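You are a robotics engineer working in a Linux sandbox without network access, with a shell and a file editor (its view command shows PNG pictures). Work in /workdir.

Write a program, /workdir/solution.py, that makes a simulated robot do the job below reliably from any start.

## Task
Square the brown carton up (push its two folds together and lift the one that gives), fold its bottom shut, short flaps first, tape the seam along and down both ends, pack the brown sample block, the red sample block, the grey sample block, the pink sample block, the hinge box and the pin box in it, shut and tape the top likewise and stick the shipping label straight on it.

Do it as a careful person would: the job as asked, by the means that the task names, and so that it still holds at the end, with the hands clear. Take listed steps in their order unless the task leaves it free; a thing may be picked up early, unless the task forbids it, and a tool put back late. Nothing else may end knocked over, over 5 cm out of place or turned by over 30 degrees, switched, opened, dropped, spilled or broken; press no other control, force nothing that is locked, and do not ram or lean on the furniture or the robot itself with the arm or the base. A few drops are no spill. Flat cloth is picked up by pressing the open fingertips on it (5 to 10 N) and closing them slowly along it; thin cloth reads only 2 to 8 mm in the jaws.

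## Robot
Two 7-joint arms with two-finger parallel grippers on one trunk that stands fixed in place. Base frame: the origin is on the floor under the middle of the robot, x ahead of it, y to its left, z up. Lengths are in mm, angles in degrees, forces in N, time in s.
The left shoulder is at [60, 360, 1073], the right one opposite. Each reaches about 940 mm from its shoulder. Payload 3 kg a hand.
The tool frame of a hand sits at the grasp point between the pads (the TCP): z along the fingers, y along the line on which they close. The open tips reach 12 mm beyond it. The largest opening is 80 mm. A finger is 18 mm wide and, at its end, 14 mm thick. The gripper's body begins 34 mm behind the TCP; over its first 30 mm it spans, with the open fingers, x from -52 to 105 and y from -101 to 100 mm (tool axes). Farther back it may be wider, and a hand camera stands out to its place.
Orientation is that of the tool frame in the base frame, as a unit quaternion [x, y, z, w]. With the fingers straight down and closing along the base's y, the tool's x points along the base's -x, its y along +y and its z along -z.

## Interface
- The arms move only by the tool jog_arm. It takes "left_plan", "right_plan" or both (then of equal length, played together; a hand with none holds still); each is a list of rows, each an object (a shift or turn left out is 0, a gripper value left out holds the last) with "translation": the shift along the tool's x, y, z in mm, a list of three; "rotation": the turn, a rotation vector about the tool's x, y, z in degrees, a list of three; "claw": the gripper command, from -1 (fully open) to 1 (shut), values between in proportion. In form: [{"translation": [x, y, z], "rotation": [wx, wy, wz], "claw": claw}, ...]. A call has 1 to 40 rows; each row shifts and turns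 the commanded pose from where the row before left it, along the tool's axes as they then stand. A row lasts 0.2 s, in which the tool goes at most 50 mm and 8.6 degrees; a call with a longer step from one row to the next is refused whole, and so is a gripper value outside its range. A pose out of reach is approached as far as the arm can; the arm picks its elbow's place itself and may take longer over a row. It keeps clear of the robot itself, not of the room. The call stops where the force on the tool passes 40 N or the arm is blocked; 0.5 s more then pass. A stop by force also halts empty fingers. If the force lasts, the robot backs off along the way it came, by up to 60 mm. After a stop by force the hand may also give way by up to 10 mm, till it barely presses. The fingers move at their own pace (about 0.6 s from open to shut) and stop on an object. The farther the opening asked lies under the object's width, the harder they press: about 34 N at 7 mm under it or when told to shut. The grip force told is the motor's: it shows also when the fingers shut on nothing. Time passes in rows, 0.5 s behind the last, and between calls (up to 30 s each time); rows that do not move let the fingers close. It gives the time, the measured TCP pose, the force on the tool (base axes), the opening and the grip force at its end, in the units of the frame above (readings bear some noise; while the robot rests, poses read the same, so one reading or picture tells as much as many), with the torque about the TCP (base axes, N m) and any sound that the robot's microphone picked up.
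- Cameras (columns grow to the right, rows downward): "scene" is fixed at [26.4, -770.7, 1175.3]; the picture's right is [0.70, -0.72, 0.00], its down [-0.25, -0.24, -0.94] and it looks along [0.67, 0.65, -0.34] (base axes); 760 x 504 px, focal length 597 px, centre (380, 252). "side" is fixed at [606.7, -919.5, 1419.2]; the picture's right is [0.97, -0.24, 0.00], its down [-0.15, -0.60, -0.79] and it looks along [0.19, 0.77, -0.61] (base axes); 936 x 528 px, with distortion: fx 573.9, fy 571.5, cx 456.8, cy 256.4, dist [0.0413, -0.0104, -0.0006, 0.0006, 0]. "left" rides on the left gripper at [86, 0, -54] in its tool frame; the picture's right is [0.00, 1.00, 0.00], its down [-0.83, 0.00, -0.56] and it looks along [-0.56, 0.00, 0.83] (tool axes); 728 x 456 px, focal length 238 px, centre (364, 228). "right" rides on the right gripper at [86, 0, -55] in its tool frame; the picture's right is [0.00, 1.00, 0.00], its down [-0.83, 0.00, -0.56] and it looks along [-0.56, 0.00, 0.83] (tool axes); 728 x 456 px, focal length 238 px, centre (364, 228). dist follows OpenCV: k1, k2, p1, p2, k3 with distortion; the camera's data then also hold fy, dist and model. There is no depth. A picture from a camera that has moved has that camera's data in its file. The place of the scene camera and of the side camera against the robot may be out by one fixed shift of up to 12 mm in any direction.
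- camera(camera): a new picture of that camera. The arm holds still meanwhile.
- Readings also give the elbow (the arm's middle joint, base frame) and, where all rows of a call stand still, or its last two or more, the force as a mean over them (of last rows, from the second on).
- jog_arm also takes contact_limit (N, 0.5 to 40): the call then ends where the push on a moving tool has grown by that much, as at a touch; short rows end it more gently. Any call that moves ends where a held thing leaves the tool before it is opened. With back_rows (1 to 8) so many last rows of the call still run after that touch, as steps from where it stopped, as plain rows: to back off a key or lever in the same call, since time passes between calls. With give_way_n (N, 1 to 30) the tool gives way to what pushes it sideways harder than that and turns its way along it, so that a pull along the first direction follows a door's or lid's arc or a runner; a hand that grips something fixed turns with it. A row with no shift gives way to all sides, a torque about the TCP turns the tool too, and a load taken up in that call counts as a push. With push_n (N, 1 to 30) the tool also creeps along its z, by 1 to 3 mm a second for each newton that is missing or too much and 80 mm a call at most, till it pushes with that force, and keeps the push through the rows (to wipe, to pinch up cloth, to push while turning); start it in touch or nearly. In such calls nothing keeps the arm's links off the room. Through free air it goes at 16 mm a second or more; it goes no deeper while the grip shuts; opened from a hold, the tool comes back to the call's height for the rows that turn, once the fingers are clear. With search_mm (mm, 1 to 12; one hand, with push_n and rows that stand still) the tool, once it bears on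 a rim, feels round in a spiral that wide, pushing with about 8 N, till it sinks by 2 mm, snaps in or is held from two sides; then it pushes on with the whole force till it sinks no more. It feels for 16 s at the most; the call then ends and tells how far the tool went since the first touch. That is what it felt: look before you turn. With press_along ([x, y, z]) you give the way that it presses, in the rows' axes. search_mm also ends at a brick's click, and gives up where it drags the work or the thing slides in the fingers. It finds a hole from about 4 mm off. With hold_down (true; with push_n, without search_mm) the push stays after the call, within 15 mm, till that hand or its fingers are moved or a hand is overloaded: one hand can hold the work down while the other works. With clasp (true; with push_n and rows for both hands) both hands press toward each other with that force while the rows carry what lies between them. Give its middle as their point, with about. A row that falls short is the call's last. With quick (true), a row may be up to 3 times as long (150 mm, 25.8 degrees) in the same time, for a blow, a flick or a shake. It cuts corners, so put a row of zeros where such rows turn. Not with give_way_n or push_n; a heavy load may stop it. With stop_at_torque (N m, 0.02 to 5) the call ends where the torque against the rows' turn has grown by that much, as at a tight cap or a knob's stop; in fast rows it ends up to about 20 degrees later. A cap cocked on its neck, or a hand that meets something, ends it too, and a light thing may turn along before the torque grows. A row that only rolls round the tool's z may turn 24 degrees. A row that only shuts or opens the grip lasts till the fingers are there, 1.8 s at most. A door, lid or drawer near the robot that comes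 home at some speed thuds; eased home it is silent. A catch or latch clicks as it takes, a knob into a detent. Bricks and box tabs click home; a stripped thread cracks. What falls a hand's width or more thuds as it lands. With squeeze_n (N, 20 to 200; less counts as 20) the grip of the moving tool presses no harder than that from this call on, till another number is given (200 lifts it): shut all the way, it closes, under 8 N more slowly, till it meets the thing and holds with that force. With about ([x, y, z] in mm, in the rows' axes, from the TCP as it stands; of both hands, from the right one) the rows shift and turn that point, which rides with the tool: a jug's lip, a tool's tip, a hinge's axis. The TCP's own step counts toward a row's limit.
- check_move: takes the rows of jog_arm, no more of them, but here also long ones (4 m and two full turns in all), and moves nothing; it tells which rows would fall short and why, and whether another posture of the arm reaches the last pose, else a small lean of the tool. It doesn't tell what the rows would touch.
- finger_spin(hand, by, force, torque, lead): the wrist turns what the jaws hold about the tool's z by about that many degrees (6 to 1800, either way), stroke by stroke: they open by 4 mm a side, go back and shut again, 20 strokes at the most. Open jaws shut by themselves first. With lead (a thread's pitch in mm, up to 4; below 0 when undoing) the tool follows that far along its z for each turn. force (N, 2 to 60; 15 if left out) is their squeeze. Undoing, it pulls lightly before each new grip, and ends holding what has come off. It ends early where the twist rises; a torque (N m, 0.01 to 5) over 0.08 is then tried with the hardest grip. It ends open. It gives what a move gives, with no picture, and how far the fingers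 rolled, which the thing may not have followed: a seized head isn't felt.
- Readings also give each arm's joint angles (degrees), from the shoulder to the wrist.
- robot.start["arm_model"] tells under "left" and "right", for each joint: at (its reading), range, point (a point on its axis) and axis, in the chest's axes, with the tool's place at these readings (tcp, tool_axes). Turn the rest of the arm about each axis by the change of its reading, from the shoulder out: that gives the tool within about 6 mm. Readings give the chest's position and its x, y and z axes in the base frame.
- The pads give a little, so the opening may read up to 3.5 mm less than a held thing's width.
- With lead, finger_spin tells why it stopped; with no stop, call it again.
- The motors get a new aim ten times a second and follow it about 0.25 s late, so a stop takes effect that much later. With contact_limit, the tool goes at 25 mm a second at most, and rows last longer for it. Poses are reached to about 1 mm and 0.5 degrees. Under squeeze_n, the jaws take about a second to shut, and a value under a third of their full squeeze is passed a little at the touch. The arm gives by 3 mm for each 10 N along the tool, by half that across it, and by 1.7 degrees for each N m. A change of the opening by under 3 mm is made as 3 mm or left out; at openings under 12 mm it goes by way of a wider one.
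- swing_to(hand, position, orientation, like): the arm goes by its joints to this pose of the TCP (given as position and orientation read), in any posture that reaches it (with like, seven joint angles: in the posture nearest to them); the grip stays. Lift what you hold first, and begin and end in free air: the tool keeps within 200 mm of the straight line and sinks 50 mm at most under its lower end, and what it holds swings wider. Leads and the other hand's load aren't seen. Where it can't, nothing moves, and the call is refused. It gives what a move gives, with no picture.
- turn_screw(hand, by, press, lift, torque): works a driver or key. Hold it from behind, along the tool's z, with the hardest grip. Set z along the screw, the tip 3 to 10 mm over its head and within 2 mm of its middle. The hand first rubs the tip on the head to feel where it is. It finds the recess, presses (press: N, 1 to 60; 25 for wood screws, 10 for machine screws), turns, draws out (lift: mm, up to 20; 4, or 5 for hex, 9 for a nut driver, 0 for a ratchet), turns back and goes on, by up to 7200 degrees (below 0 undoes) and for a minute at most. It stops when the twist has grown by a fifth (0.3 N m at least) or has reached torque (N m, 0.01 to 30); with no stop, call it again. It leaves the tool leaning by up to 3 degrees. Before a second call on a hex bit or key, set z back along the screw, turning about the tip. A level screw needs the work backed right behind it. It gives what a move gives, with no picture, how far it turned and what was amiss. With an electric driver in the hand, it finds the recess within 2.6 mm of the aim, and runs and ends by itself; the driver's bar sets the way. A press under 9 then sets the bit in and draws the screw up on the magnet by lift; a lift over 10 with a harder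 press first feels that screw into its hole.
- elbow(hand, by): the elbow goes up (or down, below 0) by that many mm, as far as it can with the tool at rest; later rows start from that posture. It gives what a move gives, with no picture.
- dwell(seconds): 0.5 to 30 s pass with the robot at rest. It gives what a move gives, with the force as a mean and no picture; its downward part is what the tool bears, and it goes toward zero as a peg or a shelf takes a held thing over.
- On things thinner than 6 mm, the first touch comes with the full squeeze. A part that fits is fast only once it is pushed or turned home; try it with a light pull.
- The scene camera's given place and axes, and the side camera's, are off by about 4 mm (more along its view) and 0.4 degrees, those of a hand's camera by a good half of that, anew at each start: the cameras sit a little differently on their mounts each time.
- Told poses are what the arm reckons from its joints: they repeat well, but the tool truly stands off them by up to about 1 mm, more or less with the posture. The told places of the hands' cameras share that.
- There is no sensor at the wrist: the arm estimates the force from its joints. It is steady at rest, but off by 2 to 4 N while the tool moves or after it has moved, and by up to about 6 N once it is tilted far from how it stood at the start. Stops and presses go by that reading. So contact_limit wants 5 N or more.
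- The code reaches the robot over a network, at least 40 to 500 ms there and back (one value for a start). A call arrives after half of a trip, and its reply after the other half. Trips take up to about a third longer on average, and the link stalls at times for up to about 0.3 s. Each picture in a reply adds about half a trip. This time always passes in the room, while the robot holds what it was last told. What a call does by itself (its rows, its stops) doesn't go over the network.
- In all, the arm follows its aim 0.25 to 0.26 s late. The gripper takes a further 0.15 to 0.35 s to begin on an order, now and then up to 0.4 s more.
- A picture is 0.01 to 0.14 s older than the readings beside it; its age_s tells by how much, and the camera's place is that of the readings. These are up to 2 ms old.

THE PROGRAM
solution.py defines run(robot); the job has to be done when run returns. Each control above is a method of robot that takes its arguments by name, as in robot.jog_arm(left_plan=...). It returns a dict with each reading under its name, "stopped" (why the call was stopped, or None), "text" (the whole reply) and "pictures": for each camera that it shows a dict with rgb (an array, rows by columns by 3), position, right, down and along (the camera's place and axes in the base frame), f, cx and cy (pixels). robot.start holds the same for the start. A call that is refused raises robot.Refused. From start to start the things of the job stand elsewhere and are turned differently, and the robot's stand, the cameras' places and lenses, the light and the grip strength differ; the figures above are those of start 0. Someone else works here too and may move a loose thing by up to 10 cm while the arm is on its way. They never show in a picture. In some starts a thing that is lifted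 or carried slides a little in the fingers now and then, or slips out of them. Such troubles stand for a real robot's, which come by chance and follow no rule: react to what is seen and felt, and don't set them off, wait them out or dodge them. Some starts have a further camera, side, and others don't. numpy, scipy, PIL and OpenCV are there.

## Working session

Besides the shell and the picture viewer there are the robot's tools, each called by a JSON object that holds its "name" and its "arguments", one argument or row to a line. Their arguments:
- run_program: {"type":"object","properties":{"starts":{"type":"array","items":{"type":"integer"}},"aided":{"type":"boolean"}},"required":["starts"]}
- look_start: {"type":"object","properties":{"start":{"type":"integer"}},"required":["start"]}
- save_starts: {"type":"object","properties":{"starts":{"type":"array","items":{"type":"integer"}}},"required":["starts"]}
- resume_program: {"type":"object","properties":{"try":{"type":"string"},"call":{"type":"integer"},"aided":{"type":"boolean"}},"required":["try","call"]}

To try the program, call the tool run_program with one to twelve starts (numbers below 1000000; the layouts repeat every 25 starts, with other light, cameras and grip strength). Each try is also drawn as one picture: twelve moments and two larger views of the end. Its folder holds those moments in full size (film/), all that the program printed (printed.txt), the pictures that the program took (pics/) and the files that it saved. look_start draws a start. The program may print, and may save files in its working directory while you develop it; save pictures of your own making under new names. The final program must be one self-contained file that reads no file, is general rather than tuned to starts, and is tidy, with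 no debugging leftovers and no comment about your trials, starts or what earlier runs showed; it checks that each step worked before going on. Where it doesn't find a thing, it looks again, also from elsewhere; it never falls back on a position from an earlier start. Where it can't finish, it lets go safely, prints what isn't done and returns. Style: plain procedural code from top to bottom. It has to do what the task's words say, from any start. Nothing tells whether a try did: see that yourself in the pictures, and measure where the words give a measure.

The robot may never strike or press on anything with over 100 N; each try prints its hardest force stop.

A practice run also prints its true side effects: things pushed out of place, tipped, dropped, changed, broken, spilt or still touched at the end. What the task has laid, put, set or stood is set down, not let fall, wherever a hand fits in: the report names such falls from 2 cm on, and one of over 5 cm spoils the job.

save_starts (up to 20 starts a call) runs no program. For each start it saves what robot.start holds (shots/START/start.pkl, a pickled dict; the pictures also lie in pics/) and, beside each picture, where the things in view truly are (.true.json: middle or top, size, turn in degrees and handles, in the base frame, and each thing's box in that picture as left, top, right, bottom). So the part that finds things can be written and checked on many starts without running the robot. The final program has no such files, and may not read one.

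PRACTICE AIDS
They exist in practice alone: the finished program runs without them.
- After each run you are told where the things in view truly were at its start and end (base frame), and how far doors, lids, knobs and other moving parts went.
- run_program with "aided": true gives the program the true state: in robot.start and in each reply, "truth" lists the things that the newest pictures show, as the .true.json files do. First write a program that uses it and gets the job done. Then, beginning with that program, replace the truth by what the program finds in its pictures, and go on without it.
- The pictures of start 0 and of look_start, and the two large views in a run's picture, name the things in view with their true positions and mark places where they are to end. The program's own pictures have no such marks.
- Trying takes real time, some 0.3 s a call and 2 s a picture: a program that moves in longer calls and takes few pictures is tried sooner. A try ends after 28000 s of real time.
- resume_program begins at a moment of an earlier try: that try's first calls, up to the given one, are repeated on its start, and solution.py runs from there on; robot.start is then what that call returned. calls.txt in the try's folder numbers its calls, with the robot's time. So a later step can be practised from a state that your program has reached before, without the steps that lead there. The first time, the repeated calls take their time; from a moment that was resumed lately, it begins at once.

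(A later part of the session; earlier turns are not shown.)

```bash
cd /workdir && cat src/e_gun.py src/i_tape.py
```

```text
# ---------------------------------------------------------------- the tape gun

GUN_PARK = vec(630, -760, 0, 0)
GUN_GRIP = vec(62, 0, 31)


def gun_grip(values):
    """The grip on the gun that lies at values: from above, on the handle, close to the roll."""
    turn = rot(Z, values[2])
    return vec(*values[:2], TABLE) + turn @ GUN_GRIP, turn @ DOWN


def handle_width():
    """How wide the gun's handle shows in the hand's camera, which changes if the gun swings or slides in the fingers."""
    return (colour_mask(look("right"), "red")[5:40, 230:500] > 0.5).sum(1).mean()


def gun_sits_well():
    return 17 < opening("right") < 24 and abs(handle_width() - state["handle"]) < 0.13 * state["handle"]


def carry_gun(goal, like=None):
    """Takes the gun through free air, gently, since it swings in the fingers at a jolt."""
    move(right=glide("right", goal, like), speed=90, turn=18)


def butt_grips(values, pitches=(0,)):
    """Grips on the end of the gun's handle, with the hand either way round."""
    turn = rot(Z, values[2])
    position = vec(*values[:2], TABLE) + turn @ vec(-42, 0, 28)
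    return [(position, turn @ rot(Z, spin) @ rot(Y, pitch) @ DOWN) for pitch in pitches for spin in (0, 180)]


def ease(*holds):
    return min(25, *(leeway("right", hold) for hold in holds))


def find_gun():
    """Looks for the gun from above where it was last, and else from further up."""
    for attempt in range(8):
        x, y = state["gun"][:2]
        above = (vec(min(x + 30, 60 + np.sqrt(max(750 ** 2 - (y + 360) ** 2, 0))), y, TABLE + 180), DOWN, 50)
        close = attempt % 4 < 2
        travel(right=above if close else (vec(660, -400 - 200 * (attempt % 2), 1050), rot(Y, 15) @ DOWN, 50))
        values, quality = see_gun(look("right"))
        if quality > 0.5:
            moved = np.linalg.norm(values[:2] - (x, y)) > 25
            state["gun"] = values
            if close and not moved:
                return values
    raise Trouble("the tape gun was not found")


def close_on_gun(hold):
    """Comes down on the handle and grips it. Tells whether that worked, and else rises again."""
    travel(right=shifted(hold, 80 * Z, 50))
    move(right=shifted(hold, 35 * Z))
    if not move(right=hold, contact_limit=15):
        grip("right", 0, squeeze_n=200)
        if 17 < opening("right") < 24:
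            return True
    let_gun_go()
    return False


def let_gun_go():
    grip("right", 50)
    state["right", "load"] = None
    rise("right", TABLE + 150)


def slide_gun(values):
    """Slides and turns a gun that the arm can't take as it lies toward where it can."""
    goal = values + vec(*35 * unit(vec(640, -640) - values[:2]), np.clip(np.clip(values[2], -45, 45) - values[2], -40, 40), 0)
    start, end = max(zip(*(butt_grips(place, (0, -14, 20, 40)) for place in (values, goal))), key=lambda holds: ease(*holds))
    if close_on_gun(start):
        move(right=shifted(end, Z), speed=60, turn=20)
        let_gun_go()
        state["gun"] = goal


def turn_gun_over(values, hold):
    """Lets a gun that lies on its back swing down from the fingers, and lays it down toward its other side."""
    turn = rot(Z, 180 - values[2]) @ hold[1]
    if close_on_gun(hold):
        move(right=[shifted(hold, 150 * Z), (vec(620, -680, 1075), hold[1])], speed=100)
        way = [(vec(900 - 320 * sin(angle), -680, TABLE + 31 + 300 * cos(angle)), rot(Y, 0.6 * angle - 54) @ turn) for angle in range(15, 91, 5)]
        travel(right=(vec(620, -680, 1075), turn))
        move(right=[shifted(way[0], 15 * Z), *way], speed=80, turn=25)
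        let_gun_go()
        state["gun"] = vec(622, -680, 0, 0)


def take_gun(lift):
    for _ in range(12):
        values = find_gun()
        hold = max(butt_grips(values), key=ease) if values[3] else gun_grip(values)
        if ease(hold) < 20:
            slide_gun(values)
        elif values[3]:
            turn_gun_over(values, hold)
        elif close_on_gun(hold):
            state.setdefault("gun's place", values)
            state["handle"], state["right", "load"] = handle_width(), values
            move(right=shifted(hold, lift * Z), speed=40)
            if gun_sits_well():
                return
            put_gun(values)
    raise Trouble("the tape gun could not be picked up")


def put_gun(values):
    """Lays the gun down by feel, as it may have slid in the fingers."""
    hold = gun_grip(values)
    if opening("right") > 10:
        carry_gun(shifted(hold, 45 * Z))
    if opening("right") > 10:
        move(right=hold, contact_limit=10, speed=20)
    state["gun"] = values
    let_gun_go()


def carry_gun_off(values):
    """Takes the gun from over the carton to the table, at values."""
    carry_gun(shifted(gun_grip(GUN_PARK), 120 * Z))
    put_gun(values)


def move_gun(goal, lies_well):
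    for _ in range(4):
        values = find_gun()
        if lies_well(values) and not values[3]:
            return
        take_gun(45)
        put_gun(goal)
    raise Trouble("the tape gun could not be laid in its place")


def park_gun():
    """Lays the gun out of the carton's way."""
    move_gun(GUN_PARK, lambda values: values[1] < GUN_PARK[1] + 30)


def put_gun_back():
    place = state["gun's place"]
    move_gun(place, lambda values: np.linalg.norm(values[:2] - place[:2]) < 25 and abs(values[2] - place[2]) < 12)


# ---------------------------------------------------------------- taping

TAPING_POSTURE = (-10, 45, -10, -75, 105, 108, 140)
END, TOP = 136.5, 13.0
GUN_LENGTH = 175.0


def gun_pose(y, z, lean):
    """The right hand when the gun's roller is at y, z of the rim's frame and its handle trails by lean."""
    u, v = -sin(lean) * Y - cos(lean) * Z, sin(lean) * Z - cos(lean) * Y
    return at_rim(vec(-2, y, z) - state["gun length"] * u + 27 * v, np.column_stack([u, v, np.cross(u, v)]) @ DOWN)


def steady_pose(above, aside=0, back=0):
    """The left hand's shut fingers on the far flap, beside the gun's way."""
    return at_rim(vec(65 + aside, 60 + back, 18 + above), rot(Z, -70) @ rot(X, -42) @ rot(Z, -115) @ DOWN, 0)


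def roll(*steps, speed=30):
    """Leads the roller through steps (y, z, lean) and gives what was heard meanwhile."""
    state["heard"], state["roller"] = "", steps[-1]
    move(right=[gun_pose(*step) for step in steps], speed=speed, turn=18)
    if not 17 < opening("right") < 25:
        raise Trouble("the gun has slipped in the fingers")
    return state["heard"]


def feel_gun_length():
    """Feels with the roller for the carton's top, which tells how far it stands out of the hand. Tells whether that is as it should be."""
    state["roller"] = (-95, TOP, -2)
    touch = shifted(gun_pose(*state["roller"]), -45 * state["rim"][1][:, 0])
    move(right=shifted(touch, 30 * Z), speed=90, turn=18)
    if not gun_sits_well() or not move(right=shifted(touch, -12 * Z), contact_limit=6, speed=15):
        return False
    state["gun length"] += aim("right")[0][2] - touch[0][2]
    move(right=shifted(aim("right"), 20 * Z), speed=30)
    return abs(state["gun length"] - GUN_LENGTH) < 15


def bring_gun():
    """Fetches the gun; if it shifts in the fingers on the way, lays it down and takes it anew."""
    for _ in range(5):
        state["gun length"] = GUN_LENGTH
        take_gun(145)
        carry_gun(gun_pose(-175, 60, -30), TAPING_POSTURE)
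        if gun_sits_well() and feel_gun_length():
            return
        lift_gun_off()
        carry_gun_off(GUN_PARK)
    raise Trouble("the gun keeps shifting in the fingers")


def take_bearings():
    """Lets the right hand rest in free air, and notes the force that it then feels and its opening."""
    settle("right")
    state["free"] = vec(*state["now"]["right_ft_force"]), opening("right")


def presses_hard(inward, limit):
    """Whether the gun is pushed back with more than limit, or pries the jaws open."""
    force, width = state["free"]
    return (force - state["now"]["right_ft_force"]) @ state["rim"][1] @ vec(0, *inward) > limit or opening("right") > width + 0.4


def press_on(path, inward, most):
    """Rolls the tape on, stretch by stretch. Where none is heard to unroll, it goes over that stretch again, further inward.

    Gives how much further that was in the end.
    """
    depth = 0
    for stretch in zip(path, path[1:]):
        while "rip" not in roll(*(step + depth * vec(*inward, 0) for step in stretch)):
            if depth >= most or presses_hard(inward, 7):
                break
            depth += 2
    return depth


def steady_carton():
    """Takes the left hand from the seam, which the tape now holds, to the far flap, and presses that."""
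    move(left=[hold_pose(90, 30), shifted(hold_pose(90, 50), state["rim"][1] @ (90 * X), 0), steady_pose(30, 30)], speed=80)
    move(left=steady_pose(8), speed=80)
    settle("left")
    move(left=steady_pose(-10), speed=30)


def roll_tape():
    """Rolls the tape up one end wall, along the seam and down the other end wall, and cuts it there.

    The roller goes round the corners in the air, because it would jam on them.
    """
    roll((-150, 35, -25), (-155, 0, -38), (-147, -62, -38), speed=70)
    take_bearings()
    press_on([(3.5 - END, z, -38) for z in (-62, -40, -23, -2)], (1, 0), 8)
    roll((-END, 8, -36), (-131, 18, -22), (-118, 20, -2))
    take_bearings()
    press_on([(y, TOP - 1.5, -2) for y in (-118, *range(-110, 0, 20))], (0, -1), 4)
    steady_carton()
    press_on([(y, TOP - 1.5, -2) for y in (*range(-10, 100, 20), 121)], (0, -1), 4)
    roll((125, TOP + 3, 5), (135, TOP + 3, 35), (END + 7, 6, 56), (END + 7, -12, 56))
    take_bearings()
    wall = END - press_on([(END + 1, -12, 56), (END, -14, 56)], (-1, 0), 10)
    roll((wall - 1, -26, 56))
    wall -= press_on([(wall - 1, -26, 56), (wall - 1.5, -48, 56)], (-1, 0), 4)
    for deeper in (1.5, 3.5, 5.5):
        if "snap" in roll((wall - deeper, -55, 56), (wall - deeper, -55, 39), speed=20) or "snap" in roll((wall - deeper, -55, 36)):
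            return
    raise Trouble("the tape was not cut")


def lift_gun_off():
    """Takes the gun off the carton, wherever its roller is on it."""
    if state["roller"] is not None:
        (y, z, lean), state["roller"] = state["roller"], None
        if abs(y) > 125:
            y = 172 * np.sign(y)
            move(right=gun_pose(y, z + 2, lean), speed=50)
        move(right=[gun_pose(y, 60, np.clip(lean, -30, 20)), gun_pose(np.clip(y, -110, -60), 90, 0)], speed=90, turn=18)


def draw_back():
    """Takes the left hand and the gun off the carton."""
    if opening("left") > 10:
        move(left=[hold_pose(90, 30), shifted(hold_pose(90, 100), state["rim"][1] @ (70 * Y))], speed=80)
    else:
        move(left=steady_pose(30, 30), speed=80)
    move(left=steady_pose(170, 190, 200), speed=120)
    lift_gun_off()


def shows_tape(pic, y, z):
    """Whether the spot y, z of the rim's frame looks more orange than the card beside it."""
    origin, axes = state["rim"]
    spots = project(pic, origin + vec(*((x, y, z) for x in (0, -55, 55))) @ axes.T).astype(np.float32)
    middle, *beside = cv2.remap(cv2.blur(pic["red"] - pic["blue"], (5, 5)), spots[None, :, 0], spots[None, :, 1], cv2.INTER_LINEAR)[0]
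    return middle > np.mean(beside) + 0.13


def tape_is_whole():
    origin, axes = state["rim"]
    travel(right=facing("right", origin + axes @ vec(-150, -270, 130), origin - 30 * Z))
    spots = [(y, 0) for y in range(10, 120, 20)] + [(123.5, z) for z in (-12, -28, -46)]
    pics = {hand: look(hand) for hand in HANDS}
    return all(shows_tape(pics[hand], SIDE[hand] * y, z) for hand in HANDS for y, z in spots)


def tape_seam(lower):
    if not carton_is_at(TAPING_PLACE):
        carry_between_hands(TAPING_PLACE, lower)
        find_carton((*TAPING_PLACE, 90), *state["shape"])
    hold_flaps_shut(lower)
    state["roller"] = None
    try:
        bring_gun()
        roll_tape()
    finally:
        draw_back()
    carry_gun_off(GUN_PARK if lower == OPEN else state["gun's place"])
    set_rim(find_carton(state["carton"], SHUT, lower), lower)
    if not tape_is_whole():
        raise Trouble("the tape has a gap")
```

```bash
cd /workdir && cat src/f_items.py src/g_square.py
```

```text
# ---------------------------------------------------------------- handling the items

PACKING_PLACE = vec(608, -175, 0)
FLAT_BOUNDS, OPEN_BOUNDS = ((-136, -205, 0), (136, 205, 12)), ((-92, -127, 0), (92, 127, 192))

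# A way to grip an item is the hand's turn against it, and how far off its middle the fingers are.
PACKING_WAYS = ((0, 15.5), (180, 15.5))
ALL_WAYS = ((0, 0), (180, 0), *PACKING_WAYS, (90, 0), (270, 0))


def stands(name):
    """Whether the item stands on a side or an end, as it may after a slip."""
    return state["sizes"][name] != ITEMS[name][1]


def item_points(name, place):
    return placed([lattice(*item_bounds(state["sizes"][name]))], *place)[0]


def obstacles(name, carton):
    """What stands round an item, each as (place, lower corner, upper corner)."""
    others = [(place, *item_bounds(state["sizes"][other])) for other, place in state["items"].items() if other != name]
    return others + [(state["label"], (-35, -62, 0), (87, 62, 77)), (state["label"], (-60, -41, 70), (0, 41, 77)), carton]


def clearance(points, boxes):
    gaps = []
    for place, low, high in boxes:
        local = (points - vec(*place[:2], TABLE)) @ rot(Z, place[2])
        gaps.append(np.linalg.norm(np.maximum(np.maximum(low - local, local - high), 0), axis=1).min())
    return min(gaps)


def hand_room(pose, boxes):
    """How far the left hand keeps off the boxes in that pose and above it; 0 if the arm can't take it."""
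    points = hand_points(*pose)
    room = clearance(np.vstack([points, points + 40 * Z]), boxes)
    fits = room > 3.5 and points[:, 2].min() > TABLE + 4 and all(reachable("left", shifted(pose, lift * Z)) for lift in (0, 110))
    return room if fits else 0


def gripped_width(name, way):
    return state["sizes"][name][0 if way[0] % 180 else 1]


def item_grip(name, place, way):
    """The left hand's open grip on the item at place."""
    axes = rot(Z, place[2] + way[0])
    position = vec(*place[:2], TABLE + 12 + 0.5 * state["sizes"][name][2]) - way[1] * axes[:, 0]
    return position, axes @ DOWN, min(gripped_width(name, way) + 14, 80)


def grip_room(name, place, boxes, ways):
    return max(hand_room(item_grip(name, place, way), boxes) for way in ways)


def best_grip(name, boxes, ways):
    """The way to grip the item that suits best, across it and in its middle if possible, or None if none has room."""
    rooms = {way: hand_room(item_grip(name, state["items"][name], way), boxes) for way in ways}
    way = max(ways, key=lambda way: min(rooms[way], 15) * (0.01 if way[0] % 180 else 0.6 if way[1] else 1))
    return way if rooms[way] else None


def on_table(points):
    return points[:, 0].min() > TABLE_FRONT + 10 and points[:, 1].max() < state["table end"] - 10


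def best_topple(name, place, boxes):
    """A pose with the fingertips on the edge of the standing item and a shift that tips it over flat, or None."""
    length, width, height = state["sizes"][name]
    for pitch in (0, 20, -14, 40):
        for heading in (place[2] + 90, place[2] - 90):
            fall = vec(cos(heading), sin(heading), 0)
            swept = placed([lattice((0, -length / 2, 0), (width / 2 + height + 10, length / 2, height))], *place[:2], heading)[0]
            for turn in (rot(Z, yaw) @ rot(Y, pitch) @ DOWN for yaw in (heading, heading + 180)):
                tip = min((turn @ vec(x, 0, 12) for x in (-9, 9)), key=lambda edge: edge @ (Z + 0.01 * fall))
                touch = vec(*place[:2], TABLE + height) + (width / 2 - 9) * fall - tip, turn, 16
                shift = 55 * fall - 9 * Z
                if on_table(swept) and clearance(swept, boxes) > 6 and all(hand_room(shifted(touch, k * shift, 16), boxes) for k in (0, 0.5, 1)):
                    return touch, shift
    return None


def free_place(name, way, boxes, keep_off=None):
    """The nearest place out of the carton's way where the item can be put down and, if possible, be taken for packing."""
    here = state["items"][name][:2]
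    spots = [vec(x, y) for x in range(580, 830, 15) for y in range(30, 420, 15) if np.linalg.norm(here - (x, y)) > 10]
    spots.sort(key=lambda spot: np.linalg.norm(spot - here) + 2 * max(np.linalg.norm(spot - shoulder("left")[:2]) - 720, 0))
    if keep_off is not None:
        spots = [spot for spot in spots if np.linalg.norm(spot - keep_off) > max(140, np.linalg.norm(here - keep_off) + 40)]
    later = boxes[:-1] + [(PACKING_PLACE, *OPEN_BOUNDS)]
    for margin, room in ((32, 8), (24, 6), (12, 3), (8, -1)):
        for place in (vec(*spot, yaw) for spot in spots for yaw in (90, 0, 270, 180)):
            points = item_points(name, place)
            if (on_table(points) and clearance(points, boxes) > margin and grip_room(name, place, boxes, [way]) > margin / 4
                    and (best_topple(name, place, later) if stands(name) else grip_room(name, place, later, PACKING_WAYS) > room)):
                return place
    return None


def touches_on(name):
    """Poses in which both fingertips, or one of the open fingers, rest on the middle of the item."""
    top = vec(*state["items"][name][:2], TABLE + state["sizes"][name][2])
    for aside, width in ((0, 0 if stands(name) else 16), (46, 80), (-46, 80)):
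        for pitch in (0, -14, 20, 40):
            for turn in (rot(Z, yaw) @ rot(Y, pitch) @ DOWN for yaw in range(0, 360, 20)):
                yield top + aside * turn[:, 1] + (12 * cos(pitch) + 9 * abs(sin(pitch))) * Z, turn, width


def best_drag(name, boxes):
    """A pose of the fingertips on the item and a shift that brings it where it can be gripped, or None."""
    place = state["items"][name]
    points = item_points(name, place)
    rooms = [(hand_room(touch, boxes), touch) for touch in touches_on(name)]
    touches = [touch for room, touch in sorted(rooms, key=lambda pair: -min(pair[0], 10)) if room][:24]
    least = min(5, clearance(points, boxes) - 1)
    for length in range(20, 215, 15) if touches else ():
        for shift in (length * vec(cos(heading), sin(heading), 0) for heading in range(0, 360, 15)):
            steps = np.linspace(0 * shift, shift, length // 15 + 2)
            if not on_table(points + shift) or clearance(np.vstack([points + step for step in steps]), boxes) <= max(least, 0):
                continue
            if grip_room(name, place + shift, boxes, ALL_WAYS) > 8:
                for touch in touches:
                    if all(hand_room(shifted(touch, step, touch[2]), boxes) for step in steps[:0:-1]):
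                        return touch, shift
    return None


def lies_at(seen, place, slack):
    return np.linalg.norm(seen[:2] - place[:2]) < slack and abs(wrap(seen[2] - place[2], 180)) < slack


def approach_item(name, pose, height):
    """Comes down over the item and looks. Tells whether it still lies there, and else finds all items anew."""
    place, size = state["items"][name], state["sizes"][name]
    for seen_from_afar in (False, True):
        travel(left=raised("left", (*pose[:2], 80), height))
        move(left=shifted(pose, 90 * Z))
        settle("left")
        seen, quality = see_item_near(look("left"), name, size, place)
        if quality > 0.5 and lies_at(seen, place, 10):
            state["items"][name] = vec(*seen[:2], place[2] + wrap(seen[2] - place[2], 180))
            return True
        if seen_from_afar:
            return True
        find_items()
        if not lies_at(state["items"][name], place, 4) or state["sizes"][name] != size:
            return False
        state["items"][name] = place


def holds_item(name, way):
    return abs(opening("left") + 1 - gripped_width(name, way)) < 4


def set_item_down(hold, height, lowest=TABLE):
    """Sets the held item down by feel, at about the pose hold but not under lowest, lets go and rises to height."""
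    move(left=shifted(hold, max(16, lowest + 8 - hold[0][2]) * Z), speed=120)
    settle("left")
    move(left=shifted(hold, max(-5, lowest - hold[0][2]) * Z), contact_limit=6, speed=20)
    grip("left", hold[2])
    state["left", "load"] = None
    move(left=shifted(aim("left"), 30 * Z), speed=80)
    rise("left", height)


def bring_item(name, way, goal, height):
    """Picks the item up and brings it over the pose goal, at height. Tells whether it is then in the hand."""
    if not approach_item(name, item_grip(name, state["items"][name], way), height):
        return False
    hold = item_grip(name, state["items"][name], way)
    move(left=[shifted(hold, 60 * Z, hold[2]), shifted(hold, 28 * Z)], speed=120)
    if not move(left=hold, contact_limit=7):
        grip("left", 0, squeeze_n=20)
        state["left", "load"] = hold
        move(left=shifted(hold, 15 * Z), speed=40)
        if not holds_item(name, way):
            set_item_down(hold, height)
        rise("left", height)
        if holds_item(name, way) and state["left", "load"]:
            travel(left=raised("left", goal[:2], height))
            settle("left")
            if holds_item(name, way):
                return True
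    state["left", "load"] = None
    find_items()
    return False


def carry_item(name, way, place, height):
    goal = item_grip(name, place, way)
    if bring_item(name, way, goal, height):
        set_item_down(goal, height)
        state["items"][name] = place


def drag_item(name, touch, shift, height):
    planned = state["items"][name]
    if approach_item(name, touch, height):
        touch = shifted(touch, vec(*(state["items"][name] - planned)[:2], 0), touch[2])
        grip("left", touch[2], squeeze_n=200)
        move(left=shifted(touch, 10 * Z), speed=100)
        move(left=shifted(touch, -6 * Z), contact_limit=6, speed=12)
        move(left=[shifted(aim("left"), -1.5 * Z), shifted(aim("left"), shift - 1.5 * Z)], speed=50)
        rise("left", height)
        find_items()


def make_room(name, carton, height):
    """Takes one step toward a good place for the item: lays it flat, carries it, drags it free, or moves a neighbour off."""
    here = state["items"][name][:2]
    for other in sorted(state["items"], key=lambda other: np.linalg.norm(state["items"][other][:2] - here)):
        boxes = obstacles(other, carton)
        topple = stands(other) and best_topple(other, state["items"][other], boxes)
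        if topple:
            return drag_item(other, *topple, height)
        way = best_grip(other, boxes, ALL_WAYS)
        place = way and free_place(other, way, boxes, None if other == name else here)
        if place is not None:
            return carry_item(other, way, place, height)
        drag = way is None and best_drag(other, boxes)
        if drag:
            return drag_item(other, *drag, height)
    raise Trouble(f"there is no room to get at the {name}")


def clear_carton_area():
    """Moves the items that lie where the carton is to be worked on."""
    for _ in range(20):
        in_the_way = [name for name, place in state["items"].items() if item_points(name, place)[:, 1].min() < -22 or stands(name)]
        if not in_the_way:
            return
        make_room(min(in_the_way, key=lambda name: state["items"][name][0]), (state["carton"], *FLAT_BOUNDS), 880)
    raise Trouble("the table could not be cleared for the carton")

# ---------------------------------------------------------------- squaring the carton up

SQUARING_PLACE = vec(675, -300, 0)
TAPING_PLACE = vec(685, -270, 48)
SIDEWAYS = tool(-Z, Y)


def find_flat_carton():
    """Where the carton lies, or None if no flat carton is to be seen."""
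    for lift in (0, 60, 120):
        travel(right=(vec(state["carton"][0] - 30, state["carton"][1] - 20, 1040 + lift), rot(Y, 18) @ DOWN, 80))
        values, quality = see_flat_carton(look("right"))
        if quality > 0.5:
            state["carton"], state["shape"] = values, None
            return values
    return None


def slide_flat_carton():
    """Slides the carton under the fingertips to where both hands can get at its folds. Tells whether it is flat at all."""
    for _ in range(5):
        values = find_flat_carton()
        if values is None:
            return False
        way = vec(*(SQUARING_PLACE - values)[:2], 0)
        if np.linalg.norm(way) < 15:
            return True
        touch = (vec(*values[:2], TABLE + 30) + 30 * unit(way), rot(Z, values[2]) @ DOWN, 60)
        travel(right=shifted(touch, 30 * Z, 60))
        move(right=shifted(touch, -16 * Z), contact_limit=8)
        move(right=[shifted(aim("right"), -3.5 * Z), shifted(aim("right"), way - 3.5 * Z)], speed=80)
        rise("right", TABLE + 100)
    raise Trouble("the flat carton could not be slid into place")


def fold_poses(angle, squeeze, place=SQUARING_PLACE):
    """The hands at the two folds, with the short walls raised by angle and the fingers squeeze mm inside the folds.

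    The left hand leans away from the rising wall, and the carton slides to the right to make room for that.
    The right hand sinks a little down the wall, so that it can't ride up onto the fold.
    """
    tilt = np.clip(0.8 * (angle - 25), 0, 20)
    lean = rot(X, -tilt) @ SIDEWAYS
    height = 14.5 + 0.2 * tilt
    slide = np.clip(2 * (angle - 15), 0, 130)
    room = 9
    if angle > 17:
        corners = vec((-52, 0, -34), (-52, 0, -94)) @ lean.T + (height - 3.5) * Z
        room = max(room, *((3.5 - corners[:, 2] * cos(angle)) / sin(angle) - corners[:, 1]))
    left = vec(-20, 205 + room - squeeze - slide, height)
    right = vec(-20, -44 - 170 * cos(angle) - 3 * sin(angle) + squeeze - slide, 11 + 170 * sin(angle))
    right -= np.clip(0.3 * (angle - 30), 0, 12) * vec(0, max(-cos(angle), 0), 1)
    origin, turn = vec(*place[:2], TABLE), rot(Z, place[2])
    return {"left": (origin + turn @ left, turn @ lean, 20), "right": (origin + turn @ right, turn @ SIDEWAYS, 20)}


def push_folds():
    """Pushes the folds together and lifts the one that gives, on past square, so that the carton stays open."""
    wide = fold_poses(2, -10, state["carton"])
    travel(*(shifted(wide[hand], 110 * Z, 20) for hand in HANDS))
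    move_both([{hand: shifted(wide[hand], 30 * Z) for hand in HANDS}])
    move_both([wide], speed=60)
    move_both([fold_poses(2, 2, state["carton"]), fold_poses(2, 2)], speed=30, turn=10)
    for angle, squeeze in ((2, 15), (8, 15), (14, 10), (20, 7), (30, 5), (45, 3)):
        move_both([fold_poses(angle, squeeze)], speed=20)
    move_both([fold_poses(angle, 2.5) for angle in (*np.linspace(45, 114, 9), *range(105, 44, -10))], speed=50)
    move(shifted(aim("left"), 10 * Y), shifted(aim("right"), -15 * Y), speed=30)
    move(shifted(aim("left"), vec(0, 30, 200)), shifted(aim("right"), vec(0, -20, 120)))


def open_carton():
    for _ in range(3):
        if slide_flat_carton():
            push_folds()
        if find_carton((SQUARING_PLACE[0], SQUARING_PLACE[1] - 104, 0, 46), OPEN, OPEN, lying=True)[3] > 30:
            return
    raise Trouble("the carton did not open")


def stand_carton():
    """Takes the lying carton by its upper flap and stands it on end, bottom up."""
    values = state["carton"]
    middle, axes = carton_pose(values, True, OPEN)
    turn = rot(Z, values[2])
    edge = middle + axes @ vec(85 * sin(values[3]) + 1.75, 0, 135)
    pivot = middle + axes @ vec(-85 * sin(values[3]) - 3.5, 0, -137)

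    def pitched(angle):
        return rot(Y, angle) @ rot(Z, 25) @ tool(X, Y)

    def hooked(angle, width):
        return pivot + turn @ rot(Y, angle) @ turn.T @ (edge + turn @ (6 * X) - pivot), turn @ pitched(15), width

    travel(left=REST["left"])
    move(right=glide("right", (edge + turn @ vec(-60, -25, 130), turn @ pitched(45), 36), like=(-30, 7, 15, -150, 110, 130, -5)))
    move(right=(edge + turn @ vec(-50, -20, 35), turn @ pitched(25)), speed=120)
    move(right=[(edge + turn @ vec(-25, -10, 6), turn @ pitched(15)), hooked(0, 36)], speed=60)
    move(right=[hooked(3, 20), hooked(8, 10), hooked(14, 0)], speed=50)
    grip("right", 0)
    move(right=[(vec(edge[0] + 50, edge[1] + 20, 1040), pitched(40)), (vec(660, -300, 1075), pitched(70)),
                (vec(715, -240, 1040), pitched(90))], speed=100, turn=25)
    move(right=(vec(715, -240, 1008), pitched(90)), speed=50)
    grip("right", 30)
    rise("right", 1100)
    find_carton((645, -245, 0, 55), OPEN, OPEN)


def flap_pinch(place, shear, z, width):
    """Both hands from above on the short flaps of the carton that stands at place, its short walls turned to shear."""
    turn = rot(Z, place[2] + shear - 90) @ DOWN
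    return {hand: (vec(*place[:2], z) + rot(Z, place[2]) @ (121.7 * SIDE[hand] * Y), turn, width) for hand in HANDS}


def carry_by_flaps(goal, lower, bends=()):
    """Takes the carton by its short flaps, bends its walls to the angles bends, and sets it down at goal."""
    values = state["carton"]
    start, shears = values[:3], (values[3], *bends)
    z = carton_pose(values, False, lower)[0][2] + 123
    travel(*flap_pinch(start, shears[0], z + 75, 50).values())
    move_both([flap_pinch(start, shears[0], z, 50)], speed=80)
    move_both([flap_pinch(start, shears[0], z, 0)], squeeze_n=200)
    move_both([flap_pinch(start, shear, z + 5, 0) for shear in shears], turn=25)
    move_both([flap_pinch(place, shears[-1], z + 5, 0) for place in np.linspace(start, goal, 7)[1:]], speed=100, turn=20)
    move_both([flap_pinch(goal, shears[-1], z, 0)])
    move_both([flap_pinch(goal, shears[-1], z, 60)])
    move_both([flap_pinch(goal, shears[-1], z + 75, 60)])
    if abs(find_carton((*goal, 90), OPEN, lower)[3] - 90) > 7:
        raise Trouble("the carton does not stay square")
    if not carton_is_at(goal):
        raise Trouble("the carton slipped while it was carried")


def square_carton():
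    """Bends the walls well past square, so that they spring back to square."""
    carry_by_flaps(TAPING_PLACE, OPEN, (135, 94))
```

```bash
cd /workdir && cat src/h_flaps.py src/j_turn.py src/k_pack.py src/l_label.py src/m_run.py
```

```text
# ---------------------------------------------------------------- folding the flaps

def set_rim(values, lower):
    """Notes the frame of the rim that is being worked on: origin in its middle, y along the seam, z up."""
    middle, turn = carton_pose(values, False, lower)
    state["rim"] = middle + 52 * Z, turn


def at_rim(position, turn, *width):
    origin, axes = state["rim"]
    return (origin + axes @ position, axes @ turn, *width)


def short_flap_poses(y, z, lean):
    return {hand: at_rim(vec(-33, SIDE[hand] * y, z), rot(X, -SIDE[hand] * lean) @ DOWN, 80) for hand in HANDS}


def fold_short_flaps(lower):
    """Each hand's inner finger bends a short flap down against the wall, so that it springs back to level."""
    set_rim(state["carton"], lower)
    travel(*short_flap_poses(190, 125, 0).values())
    move_both([short_flap_poses(190, 75, 0)], speed=100)
    move_both([short_flap_poses(*step) for step in ((135, 72, 0), (128, 50, 6), (128, 18, 12), (128, -5, 12), (131, -24, 5),
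                                                    (145, -24, 0), (159, -24, 0), (159, -24, 0))], speed=40)
    move_both([short_flap_poses(*step) for step in ((135, -24, 3), (128, -5, 10), (128, 30, 10), (135, 110, 0))], speed=80)
    if min(find_carton(state["carton"], (0, 0, 90, 90), lower)[6:]) < 60:
        raise Trouble("a short flap stands up again")


def long_flap_poses(far, near, gap=0, y=60):
    """The shut fingertips gap mm off the outsides of the long flaps, when these are folded by the angles far and near."""
    poses = {}
    for hand, angle, turn in (("left", far, rot(X, -30) @ rot(Y, 30) @ rot(Z, 180) @ DOWN), ("right", near, rot(Y, -28) @ DOWN)):
        s = SIDE[hand]
        along, normal = vec(-s * sin(angle), 0, cos(angle)), vec(s * cos(angle), 0, sin(angle))
        nearest = (cuboid((-9, -14, 12), (9, 14, 12)) @ turn.T @ normal).min()
        poses[hand] = at_rim(vec(85 * s, y, 0) + 62 * along + (2 + gap - nearest) * normal, turn, 0)
    return poses


def fold_long_flaps(lower):
    """Creases the long flaps one after the other, so that one hand can press them shut."""
    set_rim(state["carton"], lower)
    start = long_flap_poses(0, 0, 25)
    travel(*(shifted(start[hand], 90 * Z, 0) for hand in HANDS))
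    move_both([start, long_flap_poses(0, 0, 6)], speed=100)
    move_both([long_flap_poses(*angles) for angles in ((0, 0), (10, 10), (20, 20), (35, 35), (50, 50), (65, 45), (78, 40), (88, 35),
                                                       (70, 45), (50, 55), (45, 70), (42, 80), (42, 88))], speed=45)
    end = long_flap_poses(35, 35, 30)
    move_both([long_flap_poses(42, 65), long_flap_poses(42, 42), end, {hand: shifted(end[hand], 60 * Z) for hand in HANDS}], speed=80)
    if min(find_carton(state["carton"], (42, 42, 90, 90), lower)[4:6]) < 25:
        raise Trouble("a long flap stands up again")


def hold_pose(angle, gap=0):
    """The left hand, near the seam's far end, with a fingertip gap mm off the far flap; once that is shut, the other is on the near flap."""
    along, normal = vec(-sin(angle), 0, cos(angle)), vec(cos(angle), 0, sin(angle))
    return at_rim(vec(67, 95, 15) + 67 * along + (2 + gap) * normal, rot(X, -30) @ rot(Z, -90) @ DOWN, 36)


def pin_pose(angle, gap=0):
    return long_flap_poses(0, angle, gap, -70)["right"]


def hold_flaps_shut(lower):
    """Presses both long flaps shut with the left hand, which stays there.

    The right hand shuts the near flap first and pins the carton with it, or the light carton would slide away.
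    """
    set_rim(state["carton"], lower)
    far, near = np.minimum(state["carton"][4:6], 90)
    travel(shifted(hold_pose(far, 15), 60 * Z, 36), shifted(pin_pose(near, 15), 60 * Z, 0))
    settle(*HANDS)
    move([hold_pose(far, 15), hold_pose(far, 2)], [pin_pose(near, 15), pin_pose(near, 2)], speed=60)
    move(right=[pin_pose(angle) for angle in np.linspace(near, 90, 6)] + [pin_pose(90, -9)], speed=40)
    move(left=[hold_pose(angle) for angle in np.linspace(far, 90, 6)] + [hold_pose(90, -13)], speed=40)
    move(right=[pin_pose(90, 30), shifted(pin_pose(90, 100), state["rim"][1] @ (-40 * Y))], speed=80)
    if measured("left")[0][2] - state["rim"][0][2] > 17:
        raise Trouble("the long flaps would not shut")
    travel(right=facing("right", at_rim(vec(-190, -190, 230), DOWN)[0], state["rim"][0]))
    values, quality = see_carton([look(hand) for hand in HANDS], state["carton"], SHUT, lower)
    if quality < 0.5:
        raise Trouble("the shut carton was not found")
    state["carton"] = values
    set_rim(values, lower)


# ---------------------------------------------------------------- turning the carton over

TURNING_PLACE = vec(640, -240, 0)
LEVEL_POSTURES = ((-10, 45, -20, -100, -115, 125, 25), (-28, 40, 8, -110, 76, 92, -16))


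def upright_clasp(place, shear, z, gap):
    """Both hands from above, the sides of their fingers gap mm off the end walls of the carton at place."""
    middle, turn = vec(*place[:2], z), rot(Z, place[2] + shear - 90)
    return {hand: (middle + rot(Z, place[2]) @ (SIDE[hand] * (132.5 + gap) * Y), turn @ tool(-Z, SIDE[hand] * Y), 60) for hand in HANDS}


def carry_between_hands(goal, lower):
    """Takes the shut carton between both hands and sets it down at goal."""
    values = state["carton"]
    start, shear = values[:3], values[3]
    z = carton_pose(values, False, lower)[0][2] + 35
    travel(*upright_clasp(start, shear, z + 70, 12).values())
    move_both([upright_clasp(start, shear, z, 12)], speed=80)
    settle(*HANDS)
    move_both([upright_clasp(start, shear, z, -2.5), upright_clasp(start, shear, z + 6, -2.5)], speed=25)
    move_both([upright_clasp(place, shear, z + 6, -2.5) for place in np.linspace(start, goal, 8)[1:]], speed=100, turn=25)
    move_both([upright_clasp(goal, shear, z, -2.5), upright_clasp(goal, shear, z, 20)], speed=30)
    move_both([upright_clasp(goal, shear, z + 70, 40)])
    state["carton"] = vec(*goal, *values[3:])


def level_clasp(middle, roll, gap):
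    """Both hands nearly level, their fingertips gap mm off the end walls, rolled toward the robot."""
    return {hand: (middle + SIDE[hand] * (137.4 + gap) * Y, rot(Y, -roll) @ tool(vec(0, -SIDE[hand] * sin(75), -cos(75)), Z), 44)
            for hand in HANDS}


def tumble(point, angle, start, goal):
    """Gives the carton, tipped by angle so far, a quarter turn between the hands, which hold it at its point.

    Its middle goes from start to goal, and its lowest edge stays close to the table.
    """
    corners = np.vstack(carton_parts(90, SHUT, OPEN)) - point

    def held(turned, lift, gap):
        turn = rot(Y, angle + turned)
        middle = start + (goal - start) * np.clip(turned / 30 - 2, 0, 1) + turn @ point
        return level_clasp(vec(*middle[:2], TABLE + lift - (corners @ turn.T)[:, 2].min()), 90 - turned, gap)

    travel(*held(0, 60 if angle else 130, 30 if angle else 70).values(), like=LEVEL_POSTURES)
    move_both([held(0, 0, 12)], speed=80)
    settle(*HANDS)
    move_both([held(0, 0, -3.5), held(0, 8, -3.5)], speed=25)
    move_both([held(turned, 8, -3.5) for turned in range(10, 91, 10)], speed=100, turn=25)
    move_both([held(90, 0, -3.5), held(90, 0, 10)], speed=25)
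    move_both([held(90, 60, 30)])


def turn_carton_over():
    carry_between_hands(TURNING_PLACE, OPEN)
    tumble(vec(0, 0, 0), 0, TURNING_PLACE, TURNING_PLACE)
    tumble(vec(-33, 0, -27.5), 90, TURNING_PLACE, PACKING_PLACE)
    move(*(shifted(aim(hand), vec(0, 40 * SIDE[hand], 160)) for hand in HANDS))
    values = find_carton((*PACKING_PLACE, 90), OPEN, SHUT)
    set_rim(values, OPEN)
    if sum(shows_tape(pic, y, 0) for pic in state["views"] for y in range(-90, 91, 30)) > 10:
        state["shape"] = (SHUT, OPEN, False)
        raise Trouble("the carton is still bottom up")


# ---------------------------------------------------------------- packing

WRIST_OVER_FLAPS = 777


def packing_grip(name):
    """The grip on the item where it belongs: in two piles in the carton's middle, which leaves the short flaps room to swing down."""
    names, values = list(ITEMS), state["carton"]
    k = names.index(name)
    yaw = values[2] + 180 * (k % 2)
    hold = item_grip(name, (*values[:2] + 42 * vec(cos(yaw), sin(yaw)), yaw), PACKING_WAYS[0])
    return shifted(hold, (4 + sum(ITEMS[under][1][2] for under in names[k % 2:k:2])) * Z, hold[2])


def bring_for_packing(name):
    carton = (state["carton"], *OPEN_BOUNDS)
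    for _ in range(12):
        way = None if stands(name) else best_grip(name, obstacles(name, carton), PACKING_WAYS)
        if way is None:
            make_room(name, carton, OVER_FLAPS)
        elif bring_item(name, way, packing_grip(name), OVER_FLAPS):
            return
    raise Trouble(f"the {name} could not be picked up")


def watch_carton():
    """Where the right hand's camera sees the open carton."""
    pic, values = look("right"), state["carton"]
    return fit(lambda place: carton_shape([*place, *values[2:]], SHUT), values[:2], (20, 20), [(pic, colour_mask(pic, "brown"))], (16, 8, 4))[0]


def pack_items():
    """The left hand packs, while the right hand's camera watches that the carton stays where it is."""
    if not carton_is_at(PACKING_PLACE, 7):
        carry_by_flaps(PACKING_PLACE, SHUT)
    values = state["carton"]
    travel(right=facing("right", vec(600, values[1] - 420, 1120), vec(*values[:2], 850)))
    find_items()
    before = watch_carton()
    for name in list(state["items"]):
        bring_for_packing(name)
        if np.linalg.norm(watch_carton() - before) > 6:
            raise Trouble("the carton has been moved")
        set_item_down(packing_grip(name), OVER_FLAPS, WRIST_OVER_FLAPS)
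        del state["items"][name]
    find_carton(values, OPEN, SHUT)


# ---------------------------------------------------------------- labelling

LABEL_PITCH = 45
LABEL_ASIDE = 40
LABELLING_PLACE = vec(628, -318, 35)


def label_pinch(values, lift, width, gap=0):
    """The hand whose lower finger is gap mm under the label's free end, when that is lifted by lift."""
    turn = rot(Z, values[2])
    along, normal = vec(cos(LABEL_PITCH), 0, -sin(LABEL_PITCH)), vec(sin(LABEL_PITCH), 0, cos(LABEL_PITCH))
    end = vec(-57 + 0.25 * lift, 0, 75 + lift)
    return vec(*values[:2], TABLE) + turn @ (end + 3 * along + (width / 2 - gap) * normal), turn @ tool(along, Y), width


def label_pose(y, z, pitch, width=0):
    """The hand that lays the label along the seam, its free end first."""
    return at_rim(vec(-LABEL_ASIDE, y, z), tool(vec(0, -cos(pitch), -sin(pitch)), X), width)


def dab_pose(x, y, above, pitch):
    """A hand's fingertips over the carton's top, leaning away from the hand that lays the label."""
    turn = tool(vec(0, cos(pitch), -sin(pitch)), -Y)
    return at_rim(vec(x, y, above) - turn @ vec(9, 0, 12), turn, 24)


def carry_to_labelling_place():
    """Brings the carton where it is clear of the feeder and both hands reach its top."""
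    carry_between_hands(LABELLING_PLACE, SHUT)
    find_carton((*LABELLING_PLACE, 90), SHUT, SHUT)
    if not carton_is_at(LABELLING_PLACE):
        raise Trouble("the carton slipped while it was carried")


def find_label(hand):
    """Looks for the label on its feeder."""
    for back, height in ((205, 1010), (245, 1050), (225, 980)):
        target = vec(*state["label"][:2], TABLE + 75)
        travel(**{hand: (*facing(hand, target + vec(-back, 60 * SIDE[hand], height - target[2]), target), 80)})
        values, quality = see_label(look(hand))
        if quality > 0.5:
            state["label"] = values
            return values
    raise Trouble("the label was not found on its feeder")


def take_label():
    """Lifts the label's free end on the lower finger, pinches it and draws the label off its feeder."""
    hand, other = HANDS if leeway("left", label_pinch(state["label"], 0, 40, 8)) > 20 else HANDS[::-1]
    state["label hands"] = hand, other
    travel(**{other: REST[other]})
    values = find_label(hand)
    back = rot(Z, values[2]) @ -X
    start = label_pinch(values, 0, 40, 8)
    travel(**{hand: shifted(start, 20 * back + 150 * Z, 40)})
    move(**{hand: shifted(start, 20 * back + 10 * Z)}, speed=120)
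    settle(hand)
    move(**{hand: start}, speed=40)
    move(**{hand: [label_pinch(values, *step) for step in ((0, 40), (10, 36), (20, 26), (27, 12), (30, 0))]}, speed=20, squeeze_n=200)
    grip(hand, 0)
    move(**{hand: [shifted(aim(hand), 15 * back + 50 * Z), shifted(aim(hand), 50 * back + 150 * Z)]}, speed=80)
    seen, quality = see_label(look(hand))
    if quality > 0.5 and np.linalg.norm(seen[:2] - values[:2]) < 40:
        raise Trouble("the label stayed on its feeder")


def lay_label():
    """Lays the label on the carton, and pins it with the other hand while the glued finger pulls free."""
    hand, other = state["label hands"]
    values = state["carton"]
    set_rim(values[:4] + (0, 0, 180 * (hand == "right"), 0), SHUT)
    travel(**{hand: label_pose(5, 140, 45)})
    travel(**{other: dab_pose(-LABEL_ASIDE, -130, 110, 60)})
    settle(*HANDS)
    seen, _ = see_carton([look(other)], values, SHUT, SHUT)
    if np.linalg.norm(seen[:2] - values[:2]) > 12:
        raise Trouble("the carton has been moved")
    move(**{hand: [label_pose(*step) for step in ((5, 90, 45), (12, 80, 45), (28, 58, 45), (38, 38, 47), (42, 28, 48))]}, speed=40)
    move(**{other: [dab_pose(-LABEL_ASIDE, -75, 25, 60), dab_pose(-LABEL_ASIDE, -42, 12, 60)]}, speed=80)
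    move(**{other: dab_pose(-LABEL_ASIDE, -42, -6, 60)}, contact_limit=6, speed=15)
    move(**{other: shifted(aim(other), -3 * Z)})
    move(**{hand: label_pose(42, 32, 48, 12)})
    move(**{hand: label_pose(80, 32, 48)[:2]}, speed=15)
    move(**{hand: label_pose(110, 160, 48, 12)}, speed=120)
    move(**{other: dab_pose(-LABEL_ASIDE, -60, 160, 60)}, speed=120)


def find_label_on_carton():
    """Where the label lies in the frame of the carton's top, and how far it is turned against the seam."""
    values = find_carton(state["carton"], SHUT, SHUT)
    set_rim(values, SHUT)
    area = (values[0] - 170, values[0] + 170, values[1] - 170, values[1] + 170)
    seen = best_of(lambda pic: see_label(pic, 106, area), state["views"], "the label on the carton")
    return (*(vec(*(seen[:2] - values[:2]), 0) @ state["rim"][1])[:2], wrap(seen[2] - values[2] - 90, 180))


def press_label():
    """Dabs the label down from end to end."""
    x, y, _ = find_label_on_carton()
    travel(REST["left"], dab_pose(x, y - 50, 120, 80))
    move(right=dab_pose(x, y - 50, 14, 80), speed=120)
    settle("right")
    move(right=dab_pose(x, y - 50, -6, 80), contact_limit=6, speed=15)
    top = aim("right")[0][2] - dab_pose(x, y, 0, 80)[0][2]
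    move(right=[dab_pose(x, y + along, top + above, 80) for along in range(-50, 51, 14) for above in (6, -3, -3, 6)], speed=30)
    rise("right", 1000)
    x, y, turn = find_label_on_carton()
    if abs(turn) > 6 or abs(x) > 52 or abs(y) > 65:
        raise Trouble("the label does not lie straight on the carton's top")


# ---------------------------------------------------------------- the job

def back_off():
    """Lifts the hands clear, and puts back the gun or the item that they hold."""
    for hand in (*HANDS, "left"):
        position, turn = aim(hand)
        within_reach = [z for z in range(900, 1081, 20) if leeway(hand, (vec(*position[:2], z), turn)) > 25]
        try:
            if state[hand, "load"] is None and 1 < opening(hand) < 27:
                grip(hand, 30)
            rise(hand, max(within_reach, default=0), speed=100)
        except Trouble as trouble:
            print(f"backing off: {trouble}")
    settle(*HANDS)
    if state["left", "load"] is not None:
        travel(left=shifted(state["left", "load"], 230 * Z))
        set_item_down(state["left", "load"], OVER_FLAPS)
    if state["right", "load"] is not None:
        carry_gun_off(GUN_PARK)


def persist(step, *args):
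    """Does a step. If it goes wrong, backs off, looks for the carton again and tries anew."""
    for attempt in range(4):
        try:
            if attempt and state["shape"]:
                find_carton(state["carton"], *state["shape"])
            return step(*args)
        except Trouble as trouble:
            print(f"{step.__name__}: {trouble}")
            back_off()
    raise Trouble("it went wrong four times")


STEPS = (("find the things", survey),
         ("clear the carton's place", clear_carton_area),
         ("lay the tape gun aside", park_gun),
         ("open the carton", open_carton),
         ("stand it on end", stand_carton),
         ("square it up", square_carton),
         ("fold the bottom's short flaps", fold_short_flaps, OPEN),
         ("fold the bottom's long flaps", fold_long_flaps, OPEN),
         ("tape the bottom", tape_seam, OPEN),
         ("lay the tape gun aside again", park_gun),
         ("turn the carton over", turn_carton_over),
         ("pack it", pack_items),
         ("carry it to the taping place", carry_by_flaps, TAPING_PLACE, SHUT),
         ("fold the top's short flaps", fold_short_flaps, SHUT),
         ("fold the top's long flaps", fold_long_flaps, SHUT),
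         ("tape the top", tape_seam, SHUT),
         ("carry it to the labelling place", carry_to_labelling_place),
         ("take the label", take_label),
         ("lay it on the carton", lay_label),
         ("press it down", press_label),
         ("put the tape gun back", put_gun_back))


def run(robot):
    state.clear()
    state.update(robot=robot, now=dict(robot.start), heard="", shape=None)
    for hand in HANDS:
        state[hand, "aim"], state[hand, "load"] = measured(hand), None
    for k, (_, *step) in enumerate(STEPS):
        try:
            persist(*step)
        except (Trouble, robot.Refused) as trouble:
            print(f"Stopped, because {trouble}. Not done: {', '.join(what for what, *_ in STEPS[k:])}.")
            return
    print("The carton is packed, taped and labelled.")
```

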